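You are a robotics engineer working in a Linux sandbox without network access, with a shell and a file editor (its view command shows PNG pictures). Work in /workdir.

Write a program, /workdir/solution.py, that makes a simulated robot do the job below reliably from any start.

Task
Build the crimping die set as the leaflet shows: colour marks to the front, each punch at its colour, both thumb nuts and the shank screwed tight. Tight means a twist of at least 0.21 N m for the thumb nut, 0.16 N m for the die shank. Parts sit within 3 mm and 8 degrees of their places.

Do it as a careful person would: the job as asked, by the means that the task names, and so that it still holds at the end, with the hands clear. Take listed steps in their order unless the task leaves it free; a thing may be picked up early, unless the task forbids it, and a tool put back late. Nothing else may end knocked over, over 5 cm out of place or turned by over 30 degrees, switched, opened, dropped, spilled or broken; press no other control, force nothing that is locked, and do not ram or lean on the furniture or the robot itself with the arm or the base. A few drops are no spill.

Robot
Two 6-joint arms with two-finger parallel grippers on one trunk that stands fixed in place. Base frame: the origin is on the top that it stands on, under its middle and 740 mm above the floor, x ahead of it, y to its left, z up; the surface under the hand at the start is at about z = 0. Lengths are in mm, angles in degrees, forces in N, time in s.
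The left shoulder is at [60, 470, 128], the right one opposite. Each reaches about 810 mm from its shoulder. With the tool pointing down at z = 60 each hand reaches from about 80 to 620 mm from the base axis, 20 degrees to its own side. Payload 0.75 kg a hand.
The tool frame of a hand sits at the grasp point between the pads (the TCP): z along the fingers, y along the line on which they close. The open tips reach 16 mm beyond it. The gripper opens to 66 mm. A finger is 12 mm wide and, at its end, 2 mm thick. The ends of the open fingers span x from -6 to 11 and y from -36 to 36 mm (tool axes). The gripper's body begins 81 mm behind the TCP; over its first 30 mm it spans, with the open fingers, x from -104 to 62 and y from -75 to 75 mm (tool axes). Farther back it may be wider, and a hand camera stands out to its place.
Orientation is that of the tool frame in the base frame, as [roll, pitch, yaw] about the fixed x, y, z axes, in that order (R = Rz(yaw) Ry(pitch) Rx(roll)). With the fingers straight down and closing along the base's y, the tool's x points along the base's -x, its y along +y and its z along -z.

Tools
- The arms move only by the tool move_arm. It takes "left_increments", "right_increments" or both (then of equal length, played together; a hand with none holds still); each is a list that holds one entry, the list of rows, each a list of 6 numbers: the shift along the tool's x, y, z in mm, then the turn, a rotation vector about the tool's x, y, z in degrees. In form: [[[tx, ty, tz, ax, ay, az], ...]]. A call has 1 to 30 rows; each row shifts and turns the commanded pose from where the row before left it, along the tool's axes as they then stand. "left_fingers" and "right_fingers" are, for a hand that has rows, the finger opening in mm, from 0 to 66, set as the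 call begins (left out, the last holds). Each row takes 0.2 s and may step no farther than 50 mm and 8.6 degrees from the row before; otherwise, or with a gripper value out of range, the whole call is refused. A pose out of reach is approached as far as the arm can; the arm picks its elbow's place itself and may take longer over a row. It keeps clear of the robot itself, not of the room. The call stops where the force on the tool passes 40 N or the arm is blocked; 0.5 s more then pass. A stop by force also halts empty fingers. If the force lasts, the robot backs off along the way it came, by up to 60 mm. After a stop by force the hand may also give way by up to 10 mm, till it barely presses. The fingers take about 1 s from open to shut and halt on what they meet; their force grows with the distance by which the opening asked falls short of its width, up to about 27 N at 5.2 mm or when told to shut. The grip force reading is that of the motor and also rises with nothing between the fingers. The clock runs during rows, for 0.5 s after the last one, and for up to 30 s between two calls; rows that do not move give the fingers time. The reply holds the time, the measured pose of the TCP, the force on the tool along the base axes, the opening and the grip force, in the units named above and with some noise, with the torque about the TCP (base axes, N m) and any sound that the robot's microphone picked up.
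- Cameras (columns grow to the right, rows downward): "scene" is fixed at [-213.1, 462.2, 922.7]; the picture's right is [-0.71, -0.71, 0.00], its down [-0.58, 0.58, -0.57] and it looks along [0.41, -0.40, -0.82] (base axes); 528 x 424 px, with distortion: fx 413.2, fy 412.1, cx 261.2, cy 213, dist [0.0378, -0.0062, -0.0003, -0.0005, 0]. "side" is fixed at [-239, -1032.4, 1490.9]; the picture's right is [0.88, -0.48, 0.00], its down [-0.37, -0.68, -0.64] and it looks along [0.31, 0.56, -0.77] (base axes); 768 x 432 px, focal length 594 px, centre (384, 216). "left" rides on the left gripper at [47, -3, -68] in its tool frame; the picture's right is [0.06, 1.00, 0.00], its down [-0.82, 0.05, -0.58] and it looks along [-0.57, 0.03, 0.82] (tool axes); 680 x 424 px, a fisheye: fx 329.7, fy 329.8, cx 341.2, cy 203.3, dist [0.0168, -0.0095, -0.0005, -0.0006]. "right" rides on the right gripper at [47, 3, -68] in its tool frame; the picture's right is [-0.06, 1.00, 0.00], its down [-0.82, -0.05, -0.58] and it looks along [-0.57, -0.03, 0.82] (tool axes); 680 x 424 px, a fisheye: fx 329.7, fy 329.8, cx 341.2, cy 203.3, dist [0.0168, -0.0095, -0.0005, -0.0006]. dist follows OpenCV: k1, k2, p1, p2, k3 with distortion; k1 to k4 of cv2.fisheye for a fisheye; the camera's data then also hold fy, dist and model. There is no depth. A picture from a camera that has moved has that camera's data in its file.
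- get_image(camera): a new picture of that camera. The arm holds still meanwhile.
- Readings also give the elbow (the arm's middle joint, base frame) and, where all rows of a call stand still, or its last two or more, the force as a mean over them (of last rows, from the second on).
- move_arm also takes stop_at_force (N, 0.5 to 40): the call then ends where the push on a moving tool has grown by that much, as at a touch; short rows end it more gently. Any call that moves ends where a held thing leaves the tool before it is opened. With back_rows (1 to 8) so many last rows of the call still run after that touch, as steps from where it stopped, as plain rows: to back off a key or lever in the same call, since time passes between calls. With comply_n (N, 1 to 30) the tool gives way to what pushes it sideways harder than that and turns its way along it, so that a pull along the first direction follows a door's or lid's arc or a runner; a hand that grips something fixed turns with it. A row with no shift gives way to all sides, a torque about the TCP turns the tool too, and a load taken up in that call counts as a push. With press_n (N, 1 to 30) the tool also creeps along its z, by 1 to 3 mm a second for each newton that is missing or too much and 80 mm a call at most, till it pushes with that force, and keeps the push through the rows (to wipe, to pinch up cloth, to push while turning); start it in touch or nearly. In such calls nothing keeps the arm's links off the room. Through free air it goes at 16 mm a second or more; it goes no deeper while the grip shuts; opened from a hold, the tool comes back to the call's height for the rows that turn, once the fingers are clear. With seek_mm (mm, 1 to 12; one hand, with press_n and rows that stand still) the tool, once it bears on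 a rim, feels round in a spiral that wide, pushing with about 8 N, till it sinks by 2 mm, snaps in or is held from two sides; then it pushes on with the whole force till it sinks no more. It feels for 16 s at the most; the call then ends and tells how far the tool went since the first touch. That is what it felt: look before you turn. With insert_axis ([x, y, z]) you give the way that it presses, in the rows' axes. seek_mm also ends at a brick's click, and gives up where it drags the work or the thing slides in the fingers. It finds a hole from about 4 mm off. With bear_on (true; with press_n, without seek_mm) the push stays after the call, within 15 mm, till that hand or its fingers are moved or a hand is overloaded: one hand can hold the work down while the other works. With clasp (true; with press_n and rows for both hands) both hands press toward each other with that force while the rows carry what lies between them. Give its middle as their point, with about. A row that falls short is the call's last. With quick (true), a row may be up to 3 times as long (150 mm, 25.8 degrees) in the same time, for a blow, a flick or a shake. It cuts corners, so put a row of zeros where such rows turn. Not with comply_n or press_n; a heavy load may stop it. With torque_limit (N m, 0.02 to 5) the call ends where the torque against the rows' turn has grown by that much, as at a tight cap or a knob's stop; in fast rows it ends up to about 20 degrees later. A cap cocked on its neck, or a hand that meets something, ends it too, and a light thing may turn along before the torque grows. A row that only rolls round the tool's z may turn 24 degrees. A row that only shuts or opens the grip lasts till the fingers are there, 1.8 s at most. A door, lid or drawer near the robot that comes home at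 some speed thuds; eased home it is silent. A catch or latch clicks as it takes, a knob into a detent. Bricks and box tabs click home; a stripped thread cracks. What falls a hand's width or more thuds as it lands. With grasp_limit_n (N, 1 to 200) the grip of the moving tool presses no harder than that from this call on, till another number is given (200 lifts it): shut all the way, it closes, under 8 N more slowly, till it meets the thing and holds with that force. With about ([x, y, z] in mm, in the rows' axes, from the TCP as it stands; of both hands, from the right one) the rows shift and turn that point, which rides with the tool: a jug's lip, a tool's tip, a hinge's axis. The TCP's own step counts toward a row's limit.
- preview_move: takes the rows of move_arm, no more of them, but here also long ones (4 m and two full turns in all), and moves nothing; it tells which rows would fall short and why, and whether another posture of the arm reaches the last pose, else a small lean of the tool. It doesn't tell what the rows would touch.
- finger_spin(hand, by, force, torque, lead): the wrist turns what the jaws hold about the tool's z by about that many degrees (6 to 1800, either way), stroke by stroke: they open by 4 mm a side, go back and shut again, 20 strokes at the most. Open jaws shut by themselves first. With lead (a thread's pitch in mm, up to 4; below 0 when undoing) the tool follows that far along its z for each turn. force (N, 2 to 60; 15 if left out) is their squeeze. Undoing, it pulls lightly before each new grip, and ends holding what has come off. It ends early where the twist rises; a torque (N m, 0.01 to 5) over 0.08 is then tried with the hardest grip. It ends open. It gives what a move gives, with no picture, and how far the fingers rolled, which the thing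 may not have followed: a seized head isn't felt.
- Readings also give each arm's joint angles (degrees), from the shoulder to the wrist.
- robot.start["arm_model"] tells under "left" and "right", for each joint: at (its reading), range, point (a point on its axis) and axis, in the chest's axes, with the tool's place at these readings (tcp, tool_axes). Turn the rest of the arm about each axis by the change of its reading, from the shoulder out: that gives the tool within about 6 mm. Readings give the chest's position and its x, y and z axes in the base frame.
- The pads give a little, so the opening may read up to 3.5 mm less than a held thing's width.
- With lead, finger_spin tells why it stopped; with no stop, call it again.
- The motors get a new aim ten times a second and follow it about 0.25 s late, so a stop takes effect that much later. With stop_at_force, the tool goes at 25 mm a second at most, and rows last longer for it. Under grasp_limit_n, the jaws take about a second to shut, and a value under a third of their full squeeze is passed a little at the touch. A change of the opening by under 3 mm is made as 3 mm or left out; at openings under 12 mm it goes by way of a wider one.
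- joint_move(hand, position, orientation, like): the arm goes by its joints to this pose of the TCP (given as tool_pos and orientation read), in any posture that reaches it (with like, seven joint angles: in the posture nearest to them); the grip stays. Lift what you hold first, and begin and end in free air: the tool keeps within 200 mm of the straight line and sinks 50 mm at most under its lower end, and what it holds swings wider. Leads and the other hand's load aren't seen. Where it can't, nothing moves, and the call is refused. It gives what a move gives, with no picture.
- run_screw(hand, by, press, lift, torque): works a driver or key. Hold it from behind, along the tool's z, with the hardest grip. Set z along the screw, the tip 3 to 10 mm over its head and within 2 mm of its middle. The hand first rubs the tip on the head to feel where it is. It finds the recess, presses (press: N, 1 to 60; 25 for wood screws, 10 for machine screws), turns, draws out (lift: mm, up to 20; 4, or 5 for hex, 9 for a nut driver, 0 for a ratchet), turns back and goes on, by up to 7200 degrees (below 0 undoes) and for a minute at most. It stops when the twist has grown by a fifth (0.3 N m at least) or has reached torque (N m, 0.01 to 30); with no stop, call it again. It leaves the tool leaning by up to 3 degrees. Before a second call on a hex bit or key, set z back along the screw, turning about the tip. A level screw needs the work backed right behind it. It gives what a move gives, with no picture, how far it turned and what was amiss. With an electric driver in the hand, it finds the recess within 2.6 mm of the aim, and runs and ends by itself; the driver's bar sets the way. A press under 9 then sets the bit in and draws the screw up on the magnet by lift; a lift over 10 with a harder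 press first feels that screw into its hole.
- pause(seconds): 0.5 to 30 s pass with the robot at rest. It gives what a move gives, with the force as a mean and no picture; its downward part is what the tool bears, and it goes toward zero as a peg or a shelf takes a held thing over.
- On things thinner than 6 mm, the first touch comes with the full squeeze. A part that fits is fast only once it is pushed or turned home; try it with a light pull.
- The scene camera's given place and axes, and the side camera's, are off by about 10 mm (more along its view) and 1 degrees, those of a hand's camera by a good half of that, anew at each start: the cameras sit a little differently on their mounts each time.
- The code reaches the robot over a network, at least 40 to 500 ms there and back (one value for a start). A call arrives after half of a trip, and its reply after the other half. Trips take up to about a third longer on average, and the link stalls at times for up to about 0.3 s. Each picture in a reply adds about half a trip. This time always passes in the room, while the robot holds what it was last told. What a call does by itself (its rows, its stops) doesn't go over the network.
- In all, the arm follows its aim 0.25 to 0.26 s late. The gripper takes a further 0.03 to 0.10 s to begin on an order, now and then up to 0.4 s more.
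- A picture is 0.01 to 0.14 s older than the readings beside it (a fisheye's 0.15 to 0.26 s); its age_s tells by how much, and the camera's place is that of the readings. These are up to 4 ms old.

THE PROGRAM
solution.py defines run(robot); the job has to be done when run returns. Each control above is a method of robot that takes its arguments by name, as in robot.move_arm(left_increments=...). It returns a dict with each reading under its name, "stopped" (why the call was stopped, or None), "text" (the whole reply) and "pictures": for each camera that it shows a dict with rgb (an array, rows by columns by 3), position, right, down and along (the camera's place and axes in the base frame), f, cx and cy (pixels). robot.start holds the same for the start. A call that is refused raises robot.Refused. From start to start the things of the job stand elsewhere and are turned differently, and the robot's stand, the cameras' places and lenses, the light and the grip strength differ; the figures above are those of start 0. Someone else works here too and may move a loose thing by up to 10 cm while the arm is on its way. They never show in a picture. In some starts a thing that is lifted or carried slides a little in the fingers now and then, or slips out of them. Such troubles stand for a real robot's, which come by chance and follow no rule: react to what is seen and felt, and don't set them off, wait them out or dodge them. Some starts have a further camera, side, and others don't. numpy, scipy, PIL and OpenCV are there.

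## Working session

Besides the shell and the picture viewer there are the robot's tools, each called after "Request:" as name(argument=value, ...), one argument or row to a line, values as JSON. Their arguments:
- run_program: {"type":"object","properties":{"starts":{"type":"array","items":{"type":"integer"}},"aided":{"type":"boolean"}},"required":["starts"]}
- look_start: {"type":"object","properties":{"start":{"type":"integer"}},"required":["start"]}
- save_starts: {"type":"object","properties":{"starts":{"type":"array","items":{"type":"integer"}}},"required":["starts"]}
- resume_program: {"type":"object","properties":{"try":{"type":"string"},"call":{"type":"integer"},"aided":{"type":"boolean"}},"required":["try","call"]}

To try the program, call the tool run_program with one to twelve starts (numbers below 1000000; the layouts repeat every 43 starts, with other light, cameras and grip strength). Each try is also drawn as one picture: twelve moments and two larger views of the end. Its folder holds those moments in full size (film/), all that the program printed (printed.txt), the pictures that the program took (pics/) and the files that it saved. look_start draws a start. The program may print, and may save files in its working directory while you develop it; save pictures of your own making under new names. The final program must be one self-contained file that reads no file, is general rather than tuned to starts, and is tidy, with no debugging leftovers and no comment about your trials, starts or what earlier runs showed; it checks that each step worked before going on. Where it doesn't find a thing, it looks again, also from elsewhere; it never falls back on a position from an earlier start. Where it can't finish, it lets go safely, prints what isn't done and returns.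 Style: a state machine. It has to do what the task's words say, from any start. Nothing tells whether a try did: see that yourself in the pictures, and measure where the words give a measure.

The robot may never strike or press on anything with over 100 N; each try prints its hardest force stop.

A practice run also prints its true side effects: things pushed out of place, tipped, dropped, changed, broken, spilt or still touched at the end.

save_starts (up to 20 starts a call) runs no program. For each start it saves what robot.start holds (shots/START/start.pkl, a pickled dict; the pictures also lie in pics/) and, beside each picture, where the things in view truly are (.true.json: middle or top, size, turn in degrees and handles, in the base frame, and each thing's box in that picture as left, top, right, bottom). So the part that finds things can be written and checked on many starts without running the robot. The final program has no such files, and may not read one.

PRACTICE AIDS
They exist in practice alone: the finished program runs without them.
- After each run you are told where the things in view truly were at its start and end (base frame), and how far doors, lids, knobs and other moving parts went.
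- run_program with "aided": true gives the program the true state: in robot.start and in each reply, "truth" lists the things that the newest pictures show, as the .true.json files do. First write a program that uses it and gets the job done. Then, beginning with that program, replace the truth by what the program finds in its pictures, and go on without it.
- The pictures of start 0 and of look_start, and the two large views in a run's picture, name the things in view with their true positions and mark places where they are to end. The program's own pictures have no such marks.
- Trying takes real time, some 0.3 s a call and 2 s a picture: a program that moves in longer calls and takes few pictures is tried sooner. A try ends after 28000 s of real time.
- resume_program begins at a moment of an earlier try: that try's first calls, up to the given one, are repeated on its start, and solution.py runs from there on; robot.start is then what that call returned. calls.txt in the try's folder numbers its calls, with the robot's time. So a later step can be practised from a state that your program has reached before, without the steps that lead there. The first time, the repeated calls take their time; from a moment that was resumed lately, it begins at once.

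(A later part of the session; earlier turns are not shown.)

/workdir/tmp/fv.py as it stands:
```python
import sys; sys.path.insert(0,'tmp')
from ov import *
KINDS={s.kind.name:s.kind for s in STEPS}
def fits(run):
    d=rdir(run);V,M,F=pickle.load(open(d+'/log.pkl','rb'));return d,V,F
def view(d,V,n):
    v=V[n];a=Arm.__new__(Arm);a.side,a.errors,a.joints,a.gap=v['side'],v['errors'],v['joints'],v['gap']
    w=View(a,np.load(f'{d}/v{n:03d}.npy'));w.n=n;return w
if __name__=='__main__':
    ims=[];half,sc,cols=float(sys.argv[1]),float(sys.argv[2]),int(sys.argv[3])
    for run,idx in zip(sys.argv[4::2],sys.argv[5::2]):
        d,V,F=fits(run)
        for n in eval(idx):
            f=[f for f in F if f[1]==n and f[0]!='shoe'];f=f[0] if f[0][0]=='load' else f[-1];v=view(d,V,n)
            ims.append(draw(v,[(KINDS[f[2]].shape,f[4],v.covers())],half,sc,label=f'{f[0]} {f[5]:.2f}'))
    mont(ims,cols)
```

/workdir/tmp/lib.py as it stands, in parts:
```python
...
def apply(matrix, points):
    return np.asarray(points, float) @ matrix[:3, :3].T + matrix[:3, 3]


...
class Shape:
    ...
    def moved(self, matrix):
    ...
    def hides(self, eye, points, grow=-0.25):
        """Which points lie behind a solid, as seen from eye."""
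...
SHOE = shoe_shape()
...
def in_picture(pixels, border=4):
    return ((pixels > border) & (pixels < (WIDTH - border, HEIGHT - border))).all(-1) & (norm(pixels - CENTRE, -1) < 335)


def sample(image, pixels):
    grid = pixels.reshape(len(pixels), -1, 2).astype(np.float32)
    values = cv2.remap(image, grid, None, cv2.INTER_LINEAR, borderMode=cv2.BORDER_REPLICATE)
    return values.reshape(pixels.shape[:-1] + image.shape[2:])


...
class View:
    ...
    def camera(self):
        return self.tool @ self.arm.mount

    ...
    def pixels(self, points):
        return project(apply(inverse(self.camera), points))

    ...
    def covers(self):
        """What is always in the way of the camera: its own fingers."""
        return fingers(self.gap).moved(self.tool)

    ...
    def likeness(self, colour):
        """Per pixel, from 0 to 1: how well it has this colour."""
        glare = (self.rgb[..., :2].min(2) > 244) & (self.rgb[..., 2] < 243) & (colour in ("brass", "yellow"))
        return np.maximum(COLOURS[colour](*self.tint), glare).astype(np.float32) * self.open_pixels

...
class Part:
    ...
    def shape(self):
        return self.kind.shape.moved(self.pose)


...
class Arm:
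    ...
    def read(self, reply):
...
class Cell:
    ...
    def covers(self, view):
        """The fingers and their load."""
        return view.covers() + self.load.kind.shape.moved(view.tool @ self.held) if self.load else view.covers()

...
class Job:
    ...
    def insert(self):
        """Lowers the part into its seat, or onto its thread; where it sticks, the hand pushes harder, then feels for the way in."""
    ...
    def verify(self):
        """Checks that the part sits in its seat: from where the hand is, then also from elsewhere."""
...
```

```bash
cd /workdir && grep -B9 -A1 'TROUBLE the anvil sticks' runs/040_start4/notes.txt | cut -c1-170; echo; grep -B12 'TROUBLE the punch plate sticks' runs/040_start7/notes.txt | cut -c1-170;  grep -B6 'TROUBLE the right arm was stopped' runs/040_start7/notes.txt | cut -c1-250 | grep -v '^==\|part '; cat > tmp/t27.py <<'E'
import sys,re,collections; sys.path.insert(0,'tmp')
from fv import *
R=collections.defaultdict(list)
for run in sys.argv[1:]:
    d,V,F=fits(run);t=open(d+'/notes.txt').read()
    for m in re.finditer(r'== verify.*?\n(.*?)(?=\n==)',t,re.S):
        o=[]
        for n in map(int,re.findall(r'seated (\d+)',m.group(1))):
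            f=[f for f in F if f[1]==n and f[0]=='seated'][0];s=[f for f in F if f[1]==n and f[0]=='shoe'][0];k=KINDS[f[2]];v=view(d,V,n)
            cov=v.covers()+sum((KINDS[a].shape.moved(p) for a,p in s[2]),SHOE).moved(s[4])
            pts=apply(f[4],(k.patch or k.shape).cloud);eye=v.camera[:3,3]
            mid=pts.mean(0);pts=mid+(pts-mid)*0.85
            px=v.pixels(pts);ok=in_picture(px)&~cov.hides(eye,pts)
            o.append('%.0f/%d'%(100*sample(v.likeness(k.colour),px[ok]).mean() if ok.any() else -1,ok.sum()))
        R[k.name.split()[-1] if 'plate' not in k.name else k.name].append('+'.join(o))
for k,v in R.items(): print(k,' '.join(x if '+' in x else x.split('/')[0] for x in v),v[0])
E
python tmp/t27.py 040_start{1,3,4,6,7,8} 034_start{0,2,5} 036_start12
```

```text
   close g1.2/7.5 g0.5/4.3 g1.0/0.9 n0.2/5.7 n0.8/2.6 g0.6/2.0
== insert t=287 calls=158
   lower g1.1/11.0:-0 g1.4/8.7:1 g0.9/8.3:8
  load 48 0.80 0.73 0.80 0.73 103 [-0.   0.1  0.   0.3 -0.2 -0.3]
  left 0.80 5.23
  seek ['t: 308.2', 'left_tool_pos: [193.6, -60.4, 51.8]']
   lower n8.4/8.4:-2 g9.6/8.4:-2 g9.8/8.3:4 g10.0/8.3:7
  load 49 0.84 0.74 0.84 0.74 101 [ 0.  -0.1 -1.5 -0.4  0.   0.4]
  left 10.03 6.86
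TROUBLE the anvil sticks 10 mm beside its seat and 7 mm over it
== recover t=312 calls=170

   close n2.6/9.6 g1.1/-0.5
   lower g1.5/11.6:-1 g0.7/7.0:-0 g0.5/-0.0:-1
  load 115 1.44 0.83 1.44 0.83 155 [ 0.   0.  -0.  -0.1 -0.   0. ]
   close g1.1/5.4 g0.7/2.8 g0.3/1.0
== insert t=783 calls=645
   lower g0.4/27.6:8
  load 116 1.43 0.83 1.43 0.83 153 [-0.1 -0.   0.1  0.1 -0.6 -0. ]
  left 0.29 24.57
  seek ['t: 803.1', 'left_tool_pos: [332.1, 468.9, 233.7]']
   lower n7.1/28.6:-2 g7.4/28.3:-1 g7.5/27.8:0 g7.6/27.6:5
  load 117 1.45 0.84 1.45 0.84 153 [-0.3 -0.  -0.5  0.4 -3.2 -0.1]
  left 7.36 25.19
TROUBLE the punch plate sticks 7 mm beside its seat and 25 mm over it
plan shank lying [ 237. -483.] right 20.67 upright [128. -88.   0.] [105.2  15.7 130.2 -81.   55.2 135.7]
STOPPED right move_arm None ["right hand out of reach, approached as far as the arm can: row 3 (row 3: the arm would meet the robot's body; short by 4.0 mm and 0.0 degrees)"]
TROUBLE the right arm was stopped
plan shank lying [ 237. -483.] right 22.45 upright [128. -88.   0.] [ 98.2  10.3 126.  -57.2  44.1 -71.7]
STOPPED right move_arm None ["right hand out of reach, approached as far as the arm can: row 1 (row 1: the arm would meet the robot's body; short by 9.0 mm and 0.0 degrees)"]
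TROUBLE the right arm was stoppedTraceback (most recent call last):
  File "/workdir/tmp/t27.py", line 9, in <module>
    f=[f for f in F if f[1]==n and f[0]=='seated'][0];s=[f for f in F if f[1]==n and f[0]=='shoe'][0];k=KINDS[f[2]];v=view(d,V,n)
      ~~~~~~~~~~~~~~~~~~~~~~~~~~~~~~~~~~~~~~~~~~~~^^^
IndexError: list index out of range
```

```bash
cd /workdir && wc -l src/*.py && cat src/9_job.py
```

```text
   150 src/1_geometry.py
   261 src/2_shapes.py
   163 src/3_vision.py
   115 src/3b_colour.py
   125 src/4_parts.py
   219 src/4b_finder.py
   290 src/5_arm.py
   155 src/6_bench.py
   220 src/7_plan.py
   316 src/8_cell.py
    22 src/99_dev.py
   473 src/9_job.py
  2509 total
# ---------------------------------------------------------------- the job

TRIES, RELAYS = 7, 8        # setbacks, and moves by way of the table, allowed within one step of the leaflet
STROKE = 114.0              # how far the wrist turns either way when it screws: as much as one call can watch
SPARE_TORQUE = 0.11         # applied beyond what counts as tight, in N m


class Job:
    """The state machine. Each state is a method that returns the next state, or raises Trouble."""

    def __init__(self, robot):
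        self.cell = Cell(robot)
        self.bench = self.cell.bench
        self.step = self.part = self.move = None
        self.seat = None            # the part's pose on the shoe that is aimed at
        self.shoe = None            # the shoe's pose as the working arm last saw it
        self.setbacks = self.relays = 0
        self.refused = []           # postures that did not work
        self.tight = set()
        self.idle_torque = 0.1      # what the wrist reads while it turns freely

    @property
    def arm(self):
        return self.cell.arm

    def open_steps(self):
        done = [part.step for part in self.bench.parts if part.step]
        return [step for step in STEPS if step not in done or (step.torque and step not in self.tight)]

    def run(self, state):
        while state:
            note(f"== {state.__name__} t={self.arm.t:.0f} calls={CALLS[0]}"); snapshot(self, state)  #D
            try:
                state = state()
            except Trouble as trouble:
                print(f"{state.__name__}: {trouble}")
                note("TROUBLE", trouble); self.troubles = getattr(self, "troubles", 0) + 1  #D
                if self.troubles > STOP_AFTER: break  #D
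                self.setbacks += 1
                state = None if state == self.finish else self.recover if self.setbacks <= TRIES else self.finish
        missing = [step.kind.name for step in self.open_steps()]
        print("Not done: " + ", ".join(missing) if missing else "The die set is built.")

    def survey(self):
        cell, bench = self.cell, self.bench
        views = cell.survey()
        for arm in cell.arms:
            arm.sightings.clear()
            cell.sight_fingers(arm, views)
        bare, seen = bare_table(views + cell.calibrate_on_shoe(views))
        leaflet = find_leaflet(bare, seen)
        if leaflet is not None:
            bench.leaflet = leaflet_shape().moved(leaflet)
        bench.bare, self.shoe = bare, bench.shoe
        bench.update(views)
        note("memory", __import__("resource").getrusage(0).ru_maxrss // 1024)  #D
        pickle.dump((self.bench.shoe, {a.side: a.errors for a in cell.arms}), open("cal.pkl", "wb"))  #D
        return self.choose

    def choose(self):
        """Picks the next part and plans its move; like parts may take each other's seats."""
        steps = sorted(self.open_steps(), key=lambda step: not (self.part and self.part.step is step))
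        if not steps:
            return self.finish
        if STOP_AT == len(STEPS) - len(steps): return None  #D
        self.step = steps[0]
        if self.part and self.part.step is self.step:
            return self.return_to_thread
        if self.bench.missing:
            return self.search
        parts = [part for part in self.bench.loose if part.kind is self.step.kind]
        parts = [part for part in parts if self.bench.by_shoe(part.pose[:3, 3], 8)] or parts
        options = [(self.planner(part, step).plan(), part, step) for part in parts for step in steps if step.kind is part.kind]
        options = [option for option in options if option[0]]
        if not options and (self.refused or not all(part.cramped for part in parts)):
            self.refused.clear()
            for part in parts:
                part.cramped = True
            return self.choose
        options = options or self.clearing(parts)
        if not options:
            raise Trouble(f"no way to move the {self.step.kind.name}")
        self.move, self.part, self.step = min(options, key=lambda option: option[0].cost)
        self.seat = inverse(self.bench.shoe) @ self.move.target
        note("plan", self.part.kind.name, self.part.rest.name, self.part.place[:2, 3], self.move.arm.side, self.move.cost, self.move.rest and self.move.rest.name, self.move.target[:3, 3], self.move.arm.joints_for(self.move.target @ self.move.grasp))  #D
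        return self.approach

    def planner(self, part, step, *ignored):
        return Planner(self.cell.arms, self.bench, part, step, self.refused, ignored)

    def clearing(self, blocked):
        """A move that takes away a neighbour that is in the way of one of the blocked parts, best one that alone is."""
        options = []
        for part in blocked:
            spaces = {other: other.shape.clearance(part.shape.cloud, 90) for other in self.bench.loose if other is not part and other.kind is not RACK}
            near = [other for other, space in spaces.items() if space < 90]
            if near and self.planner(part, self.step, *near).plan():
                options += [(self.planner(part, self.step, other).plan() is None, spaces[other], other, part) for other in near]
        for _, _, other, part in sorted(options, key=lambda option: option[:2]):
            if move := self.planner(other, self.step).put_aside(part):
                return [(move, other, self.step)]
        return []

    def search(self):
        """Looks for a missing part: where it was last known to be, on the shoe, and then over the whole table."""
        part = self.bench.missing[0]
        spots = [] if part.place is None else list(part.place[:2, 3] + ((0, 0), (-90, 0), (0, 110), (90, 0), (0, -110)))
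        spots.insert(1 if spots and self.bench.by_shoe(part.place[:3, 3], 40) else len(spots), None)
        seats = [shift(z=z) @ step.seat for step in self.open_steps() if step.kind is part.kind is self.step.kind
                 for z in np.linspace(0, THREAD_LENGTH, 3 if step.torque else 1)]
        for spot in spots + [(x, side * y) for side in (-1, 1) for x, y in SURVEY_SPOTS]:
            if self.cell.inspect_shoe(part, seats) if spot is None else self.cell.look_for(part, np.r_[spot, 0.0], self.setbacks % 2):
                return self.take_in(part)
        raise Trouble(f"the {part.kind.name} was not found")

    def take_in(self, part):
        """A part that was found may have fallen into a seat that is due."""
        placed = inverse(self.bench.shoe) @ part.pose
        for step in self.open_steps():
            if step.kind is part.kind is self.step.kind and step.holds(placed):
                self.part, self.step, self.seat = part, step, step.seat @ about_z(heading(placed))
                part.step, part.rest, part.place = step, None, shift(z=THREAD_LENGTH * bool(step.torque)) @ self.seat
                return self.choose if step.torque else self.next_step
        return self.choose

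    def next_step(self):
        self.setbacks, self.relays, self.refused = 0, 0, []
        return self.choose

    def approach(self):
        """Brings the open fingers over the part, and looks twice that it lies as planned."""
        cell, part, move = self.cell, self.part, self.move
        planned, opening = part.pose, spans(part, move.grasp)[1]
        cell.use(move.arm)
        cell.travel(shift(z=HOVER) @ planned @ move.grasp, OPEN)
        if not cell.sight_part(self.arm.look(), part):
            part.rest = None
            raise Trouble(f"the {part.kind.name} is not where it was")
        change = twist(inverse(planned) @ part.pose)
        if norm(change[:3]) > 9 or norm(change[3:]) > 12:
            raise Trouble(f"the {part.kind.name} lies otherwise than planned")
        over = np.vstack(part.shape.corners)[:, 2].max() - apply(part.pose @ move.grasp, TIP)[2] + 4
        self.arm.close_in(shift(z=over + 7) @ part.pose @ move.grasp, tolerance=2, opening=opening)
        if not cell.sight_part(self.arm.look(), part):
            raise Trouble(f"the {part.kind.name} is no longer seen under the fingers")
        self.arm.close_in(shift(z=over) @ part.pose @ move.grasp)
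        return self.grasp

    def refuse(self):
        """Notes that the part could not be taken like this; its place is to be found anew."""
        self.refused.append((self.arm.side, self.arm.joints))
        self.part.rest = None

    def grasp(self):
        arm, part = self.arm, self.part
        width, opening = spans(part, self.move.grasp)
        left = arm.lower(part.pose @ self.move.grasp, lambda left: 6 if left > 8 else 3, force=6)
        if left > 3.5:
            self.refuse()
            raise Trouble(f"the fingers met something beside the {part.kind.name}")
        arm.set_fingers(0)
        note("  gap", arm.friction * 10, arm.gap, width, arm.grip, twist(inverse(part.pose @ self.move.grasp) @ arm.tool))  #D
        if not -4.5 < arm.gap - width < 1.5:
            arm.set_fingers(opening)
            self.refuse()
            raise Trouble(f"the fingers did not close on the {part.kind.name}")
        held = inverse(arm.tool) @ part.pose
        planned = inverse(self.move.grasp)
        planned[[0, 2], 3] = held[[0, 2], 3]
        self.cell.load, self.cell.held, arm.weight = part, planned, part.kind.weight
        part.place, part.rest = part.pose, None
        return self.lift

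    def lift(self):
        if self.part.kind in PUNCHES:
            self.arm.rise(30, step=6)
        else:
            self.arm.rise(8)
        self.cell.get_clear(0)
        self.arm.rise(35)
        self.check_load(self.arm.look())
        return self.set_down if self.move.rest else self.align

    def check_load(self, view):
        if self.arm.gap < 3 or not self.cell.sight_load(view):
            raise Trouble(f"the {self.part.kind.name} is not seen between the fingers")

    def set_down(self):
        """Sets the held part on the table. If it is unclear how it hangs in the fingers, it is then looked for there."""
        cell, arm, part, move = self.cell, self.arm, self.part, self.move
        cell.travel(shift(z=55) @ move.target @ inverse(cell.held))
        if arm.gap < 3:
            raise Trouble(f"the {part.kind.name} has left the fingers")
        seen = cell.sight_load(arm.look())
        goal, middle = move.target @ inverse(cell.held), apply(cell.held, (0, 0, part.kind.height / 2))
        left = arm.lower(shift(z=-4) @ goal, lambda left: 7 if left > 16 and seen else 2.5, force=4, points=middle) - 4
        if left > 6 and seen:
            self.bench.rule_out(move.target[:3, 3])
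            raise Trouble(f"the {part.kind.name} met something over the table")
        self.let_go()
        part.rest, part.place, part.cramped = move.rest if seen else None, move.place, False
        self.back_off(50)
        self.relays += 1
        if self.relays > RELAYS:
            raise Trouble(f"the {self.step.kind.name} gets no nearer to its seat")
        return self.choose

    def let_go(self, by=None):
        """Opens the fingers by so much, or as far as there is room."""
        arm, obstacles = self.arm, self.bench.obstacles(self.part)
        arm.weight = 0.0
        arm.relax()
        roomy = (by for by in (26, 21, 16) if obstacles.clearance(apply(arm.tool, gripper_cloud(arm.gap + by)) + (0, 0, 3)) > 3)
        arm.set_fingers(arm.gap + (by or next(roomy, 11)))
        self.cell.load = None

    def back_off(self, height):
        self.arm.rise(16, step=8)
        self.arm.rise(height - 16)

    def seat_tool(self):
        """The tool's pose that would put the held part in its seat."""
        return self.shoe @ self.seat @ inverse(self.cell.held)

    def feet(self):
        """Points of the held part that have to be right for it to go in, in the tool frame."""
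        reach = 0.75 * self.part.kind.shape.bounds[:, 1, 0].max() * bool(self.part.kind.period)
        return apply(self.cell.held, [(-reach, 0, 0), (reach, 0, 0)])

    def sight_shoe(self, view, without=None):
        self.shoe = self.cell.sight_assembly(view, self.shoe, without)
        if self.shoe is None:
            raise Trouble("the shoe is not where it was")

    def sight_seat(self):
        """Takes a picture, and measures in it both the held part and its seat."""
        cell, view = self.cell, self.arm.look()
        self.check_load(view)
        self.sight_shoe(view)
        for host in (part for part in self.bench.parts if part.kind is self.step.host):
            fit = cell.sight_seated(view, self.shoe, host, (0.7, 0.7, 0.7, 0.4, 0.4, 0.5))
            if fit.support > 0.5:
                self.shoe = self.shoe @ fit.pose @ inverse(host.place)

    def peek_at_seat(self, over):
        """A plate hides the shoe from the hand's camera: the seat is measured from either side of it."""
        cell, shoes = self.cell, []
        obstacles, cloud = self.bench.obstacles(), cell.cloud()
        for side in (1, -1):
            back, across = unit(over[:3, 0] * (1, 1, 0)), side * over[:3, 1] * (1, 1, 0)
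            tools = [shift(*a * back + b * across) @ over for a, b in ((55, 65), (25, 65), (55, 45), (0, 60), (90, 45))]
            tool = next((tool for tool in tools if self.arm.room(tool) > 1 and free_space(obstacles, cloud, tool) > 10), None)
            if tool is not None:
                cell.travel(tool)
                self.sight_seat()
                shoes.append(self.shoe)
        if not shoes:
            raise Trouble("there is no room to look past the plate")
        self.shoe = shoes[0] @ untwist(twist(inverse(shoes[0]) @ shoes[-1]) / 2)

    def align(self):
        """Brings the held part over its seat, looking from ever nearer."""
        cell, arm, step = self.cell, self.arm, self.step
        self.shoe = self.bench.shoe
        heights = np.linspace(max(PILLAR_TOP + 8 - step.seat[2, 3], step.entry + 32), step.entry + ENTRY_HOVER, 6)
        height = next((z for z in heights if arm.room(shift(z=z) @ self.seat_tool()) > 1), heights[-1])
        hidden = step.kind in (PUNCH_PLATE, TOP_PLATE)
        sight = (lambda: self.check_load(arm.look())) if hidden else self.sight_seat
        if hidden:
            self.peek_at_seat(shift(z=min(height, step.entry + 22)) @ self.seat_tool())
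        cell.travel(shift(z=height) @ self.seat_tool())
        if DROP and not getattr(self.part, "dropped", 0) and step.kind not in (PUNCH_PLATE, TOP_PLATE) and STEPS.index(step) in DROP:  #D
            self.part.dropped = 1; r = np.random.default_rng(int(arm.t * 10)); arm.nudge(shift(*r.normal(size=2) * r.choice([4, 25]), 8) @ arm.tool); arm.set_fingers(arm.gap + 12); arm.set_fingers(0); self.troubles = getattr(self, "troubles", 0) - 1; raise Trouble("DROP " + step.kind.name)  #D
        sight()
        arm.close_in(shift(z=max(step.entry + 5, step.snug + 11)) @ self.seat_tool(), self.feet(), tolerance=1.5)
        if step.snug + 13 < step.entry:
            if arm.lower(shift(z=step.snug + 11) @ self.seat_tool(), lambda left: 7, force=5, points=self.feet()) > 4:
                raise Trouble(f"the {step.kind.name} does not go over the pillar's end")
        sight()
        arm.close_in(shift(z=step.snug + 2) @ self.seat_tool(), self.feet(), tolerance=0.5)
        return self.insert

    def push_in(self, force, guided=np.inf):
        """Lowers the held part until it bears on something; gives how far it then is beside its seat and over it."""
        arm, step = self.arm, self.step
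        arm.lower(shift(z=-3) @ self.seat_tool(), lambda left: FINE_STEP if left > step.snug else 3 if left < 11 or step.torque else 7,
                  force=force, points=self.feet(), guided=guided)
        self.cell.sight_load(arm.look())
        note("  left", *arm.miss(self.seat_tool(), self.feet()))  #D
        return arm.miss(self.seat_tool(), self.feet())

    def insert(self):
        """Lowers the part into its seat, or onto its thread; where it sticks, the hand pushes harder, then feels for the way in."""
        step = self.step
        home, force = (THREAD_LENGTH + 3.5, 4) if step.torque else (step.drop + 3, 7)
        aside, left = self.push_in(force, step.snug - 3)
        if home < left < step.snug - 1:
            aside, left = self.push_in(force + 4)
        if left > home and (aside < 0.8 or left < step.snug - 4 or self.setbacks):
            self.arm.seek()
            aside, left = self.push_in(force)
        if aside > 5 or left > max(home, min(8, step.snug - 4)):
            raise Trouble(f"the {step.kind.name} sticks {aside:.0f} mm beside its seat and {left:.0f} mm over it")
        return self.start_thread if step.torque else self.release

    def start_thread(self):
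        """Gives the part its first turn while it is still pressed onto the stud."""
        arm, part = self.arm, self.part
        arm.roll(min(150, arm.joints[5] + 120), down=0.5, torque_limit=0.2)
        self.let_go(14)
        part.step, part.place = self.step, shift(z=THREAD_LENGTH) @ self.seat
        return self.run_down

    def around_thread(self):
        """The tool's pose in which the fingers lie around the part on its thread, rolled as they are."""
        tool = levelled(self.arm.tool @ about_x(180)) @ about_x(180)
        height = max(self.part.place[2, 3], self.step.seat[2, 3] + 3) + self.part.kind.pinch + TIP[2]
        tool[:3, 3] = apply(self.shoe, np.r_[self.step.seat[:2, 3], height])
        return tool

    def return_to_thread(self):
        """Brings the open hand back to a part that is on its thread but not tight yet."""
        cell, arm = self.cell, self.arm
        cell.use(self.move.arm)
        self.shoe = self.bench.shoe
        cell.travel(shift(z=30) @ self.shoe @ self.seat @ self.move.grasp, self.part.kind.width + 16)
        if not self.sight_thread():
            self.part.step, self.part.place = None, arm.tool
            raise Trouble(f"the {self.part.kind.name} is not on its thread")
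        arm.close_in(shift(z=20) @ self.around_thread())
        arm.lower(self.around_thread(), lambda left: 4, force=5)
        return self.run_down

    def sight_thread(self):
        """Measures how far the part on the thread still is from its seat; tells whether it is seen there."""
        cell, part, view = self.cell, self.part, self.arm.look()
        self.sight_shoe(view, without=part)
        fit = cell.sight_seated(view, self.shoe, part, (0.7, 0.7, 3, 1, 1, 1))
        if fit.support > 0.3:
            part.place = shift(z=np.clip(fit.pose[2, 3] - self.seat[2, 3], 0, THREAD_LENGTH)) @ self.seat
        return fit.support > 0.3

    def regrip(self, angle):
        """Turns the open hand to this angle, centres it on the part and shuts it."""
        arm, kind = self.arm, self.part.kind
        arm.roll(angle)
        goal = self.around_thread()
        for _ in range(4):
            aside, over = arm.miss(goal, (0, 0, 8))
            if aside < 1 and abs(over) < 1.8:
                break
            arm.nudge(goal)
        arm.set_fingers(0)
        note("  regrip", *arm.miss(goal, (0, 0, 8)), arm.gap, arm.force)  #D
        if abs(arm.gap - kind.width) > 2.5:
            self.let_go(14)
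            raise Trouble(f"the fingers did not close on the {kind.name}")

    def run_down(self):
        """Screws the part down, stroke by stroke, until it starts to resist."""
        arm, part = self.arm, self.part
        for _ in range(16):
            arm.roll(0)
            self.sight_thread()
            self.regrip(-STROKE)
            lead = THREAD_PITCH * STROKE / 180
            free = arm.roll(STROKE, down=lead + 1, torque_limit=0.15)
            note("  stroke", free, arm.joints[5], arm.torque[2], arm.gap, arm.force)  #D
            resisting = not free or arm.torque[2] > self.idle_torque + 0.1
            if not resisting:
                self.idle_torque = 0.7 * self.idle_torque + 0.3 * arm.torque[2]
            self.let_go(14)
            if resisting:
                return self.tighten
            part.place = shift(z=-lead) @ part.place
        raise Trouble(f"the {part.kind.name} does not come to its seat")

    def twist_up(self):
        """Turns on in small steps, never back, until the twist is safely over what is asked or the fingers slip."""
        arm, gap, twists = self.arm, self.arm.gap, [0.0]
        while max(twists) - 0.15 < twists[-1] < self.step.torque + SPARE_TORQUE and arm.gap > gap - 1.2 and len(twists) < 22:
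            arm.roll(arm.aim[5] + 3.5)
            twists.append(arm.torque[2] - self.idle_torque)
        note("  tighten", self.idle_torque, np.array(twists) * 10, gap, arm.gap, arm.force)  #D
        arm.set_fingers(arm.gap + 14)
        arm.relax()
        return max(twists)

    def tighten(self):
        step = self.step
        for angle in (0, 11, -17, 28):
            self.arm.roll(angle)
            self.sight_thread()
            self.regrip(angle)
            reached = self.twist_up()
            if reached < 0.08:
                return self.run_down
            if self.part.place[2, 3] > self.seat[2, 3] + 3.5:
                raise Trouble(f"the {step.kind.name} jams before its seat")
            if reached > step.torque + 0.75 * SPARE_TORQUE:
                self.tight.add(step)
                self.part.place = self.seat
                self.back_off(45)
                return self.verify
        raise Trouble(f"the fingers slip on the {step.kind.name}")

    def release(self):
        part = self.part
        self.let_go()
        part.step, part.place = self.step, self.seat
        self.back_off(45)
        return self.verify

    def verify(self):
        """Checks that the part sits in its seat: from where the hand is, then also from elsewhere."""
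        cell, part, agreeing, expected = self.cell, self.part, 0, 0
        target = apply(self.shoe @ self.seat, (0, 0, part.kind.height / 2))
        for leans in (None, (15, 25), (-12, 0)):
            view = cell.view_of(self.arm, target, (170, 210, 260), leans) if leans else self.arm.look()
            shoe = view and cell.sight_assembly(view, self.bench.shoe, without=part)
            if shoe is not None:
                fit = cell.sight_seated(view, shoe, part, (1.5, 1.5, 3, 3, 3, 3))
                off = twist(inverse(self.seat) @ fit.pose)
                agreeing += fit.support * fit.count * (norm(off[:2]) < 3 and off[2] < 4 and norm(off[3:]) < 7)
                expected += fit.count
                if agreeing > 0.45 * expected + 4:
                    self.shoe = shoe
                    return self.next_step
        self.tight.discard(self.step)
        part.step, part.place, self.shoe = None, self.bench.shoe @ self.seat, None
        raise Trouble(f"the {part.kind.name} is not seen in its seat")

    def recover(self):
        """Gets the hand clear after a setback, and works out what is in it."""
        cell, arm, part = self.cell, self.arm, self.part
        if self.bench.bare is None:
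            return self.survey
        if "out of reach" in arm.text:
            self.refused.append((arm.side, arm.joints))
        arm.set_fingers(arm.opening)
        if cell.load and arm.gap < 3:
            part.place, cell.load, arm.weight = arm.tool @ cell.held, None, 0.0
            note("LOST", part.kind.name, part.place[:3, 3], apply(inverse(self.bench.shoe), part.place[:3, 3]))  #D
        cell.get_clear()
        if self.shoe is None:
            self.shoe = cell.find_shoe_again()
        if not cell.load:
            return self.choose
        return self.put_down if self.move.rest or (self.setbacks % 3 == 0 and part.kind not in PUNCHES) else self.align

    def put_down(self):
        """Plans to set the held part on the table, so that it can be taken anew."""
        self.move = self.planner(self.part, self.step).put_down(self.arm, inverse(self.cell.held))
        if not self.move:
            raise Trouble(f"no place to put the {self.part.kind.name} down")
        return self.set_down

    def finish(self):
        """Sets down whatever is still in the hand, and takes the hands clear."""
        if self.cell.load:
            try:
                self.cell.get_clear()
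                self.put_down()()
            except Trouble:
                self.arm.lower(shift(z=-400) @ self.arm.tool, lambda left: 6, force=4)
                self.let_go()
        self.cell.get_clear()
        self.cell.park()


def run(robot):
    job = Job(robot)
    job.run(job.survey)
```

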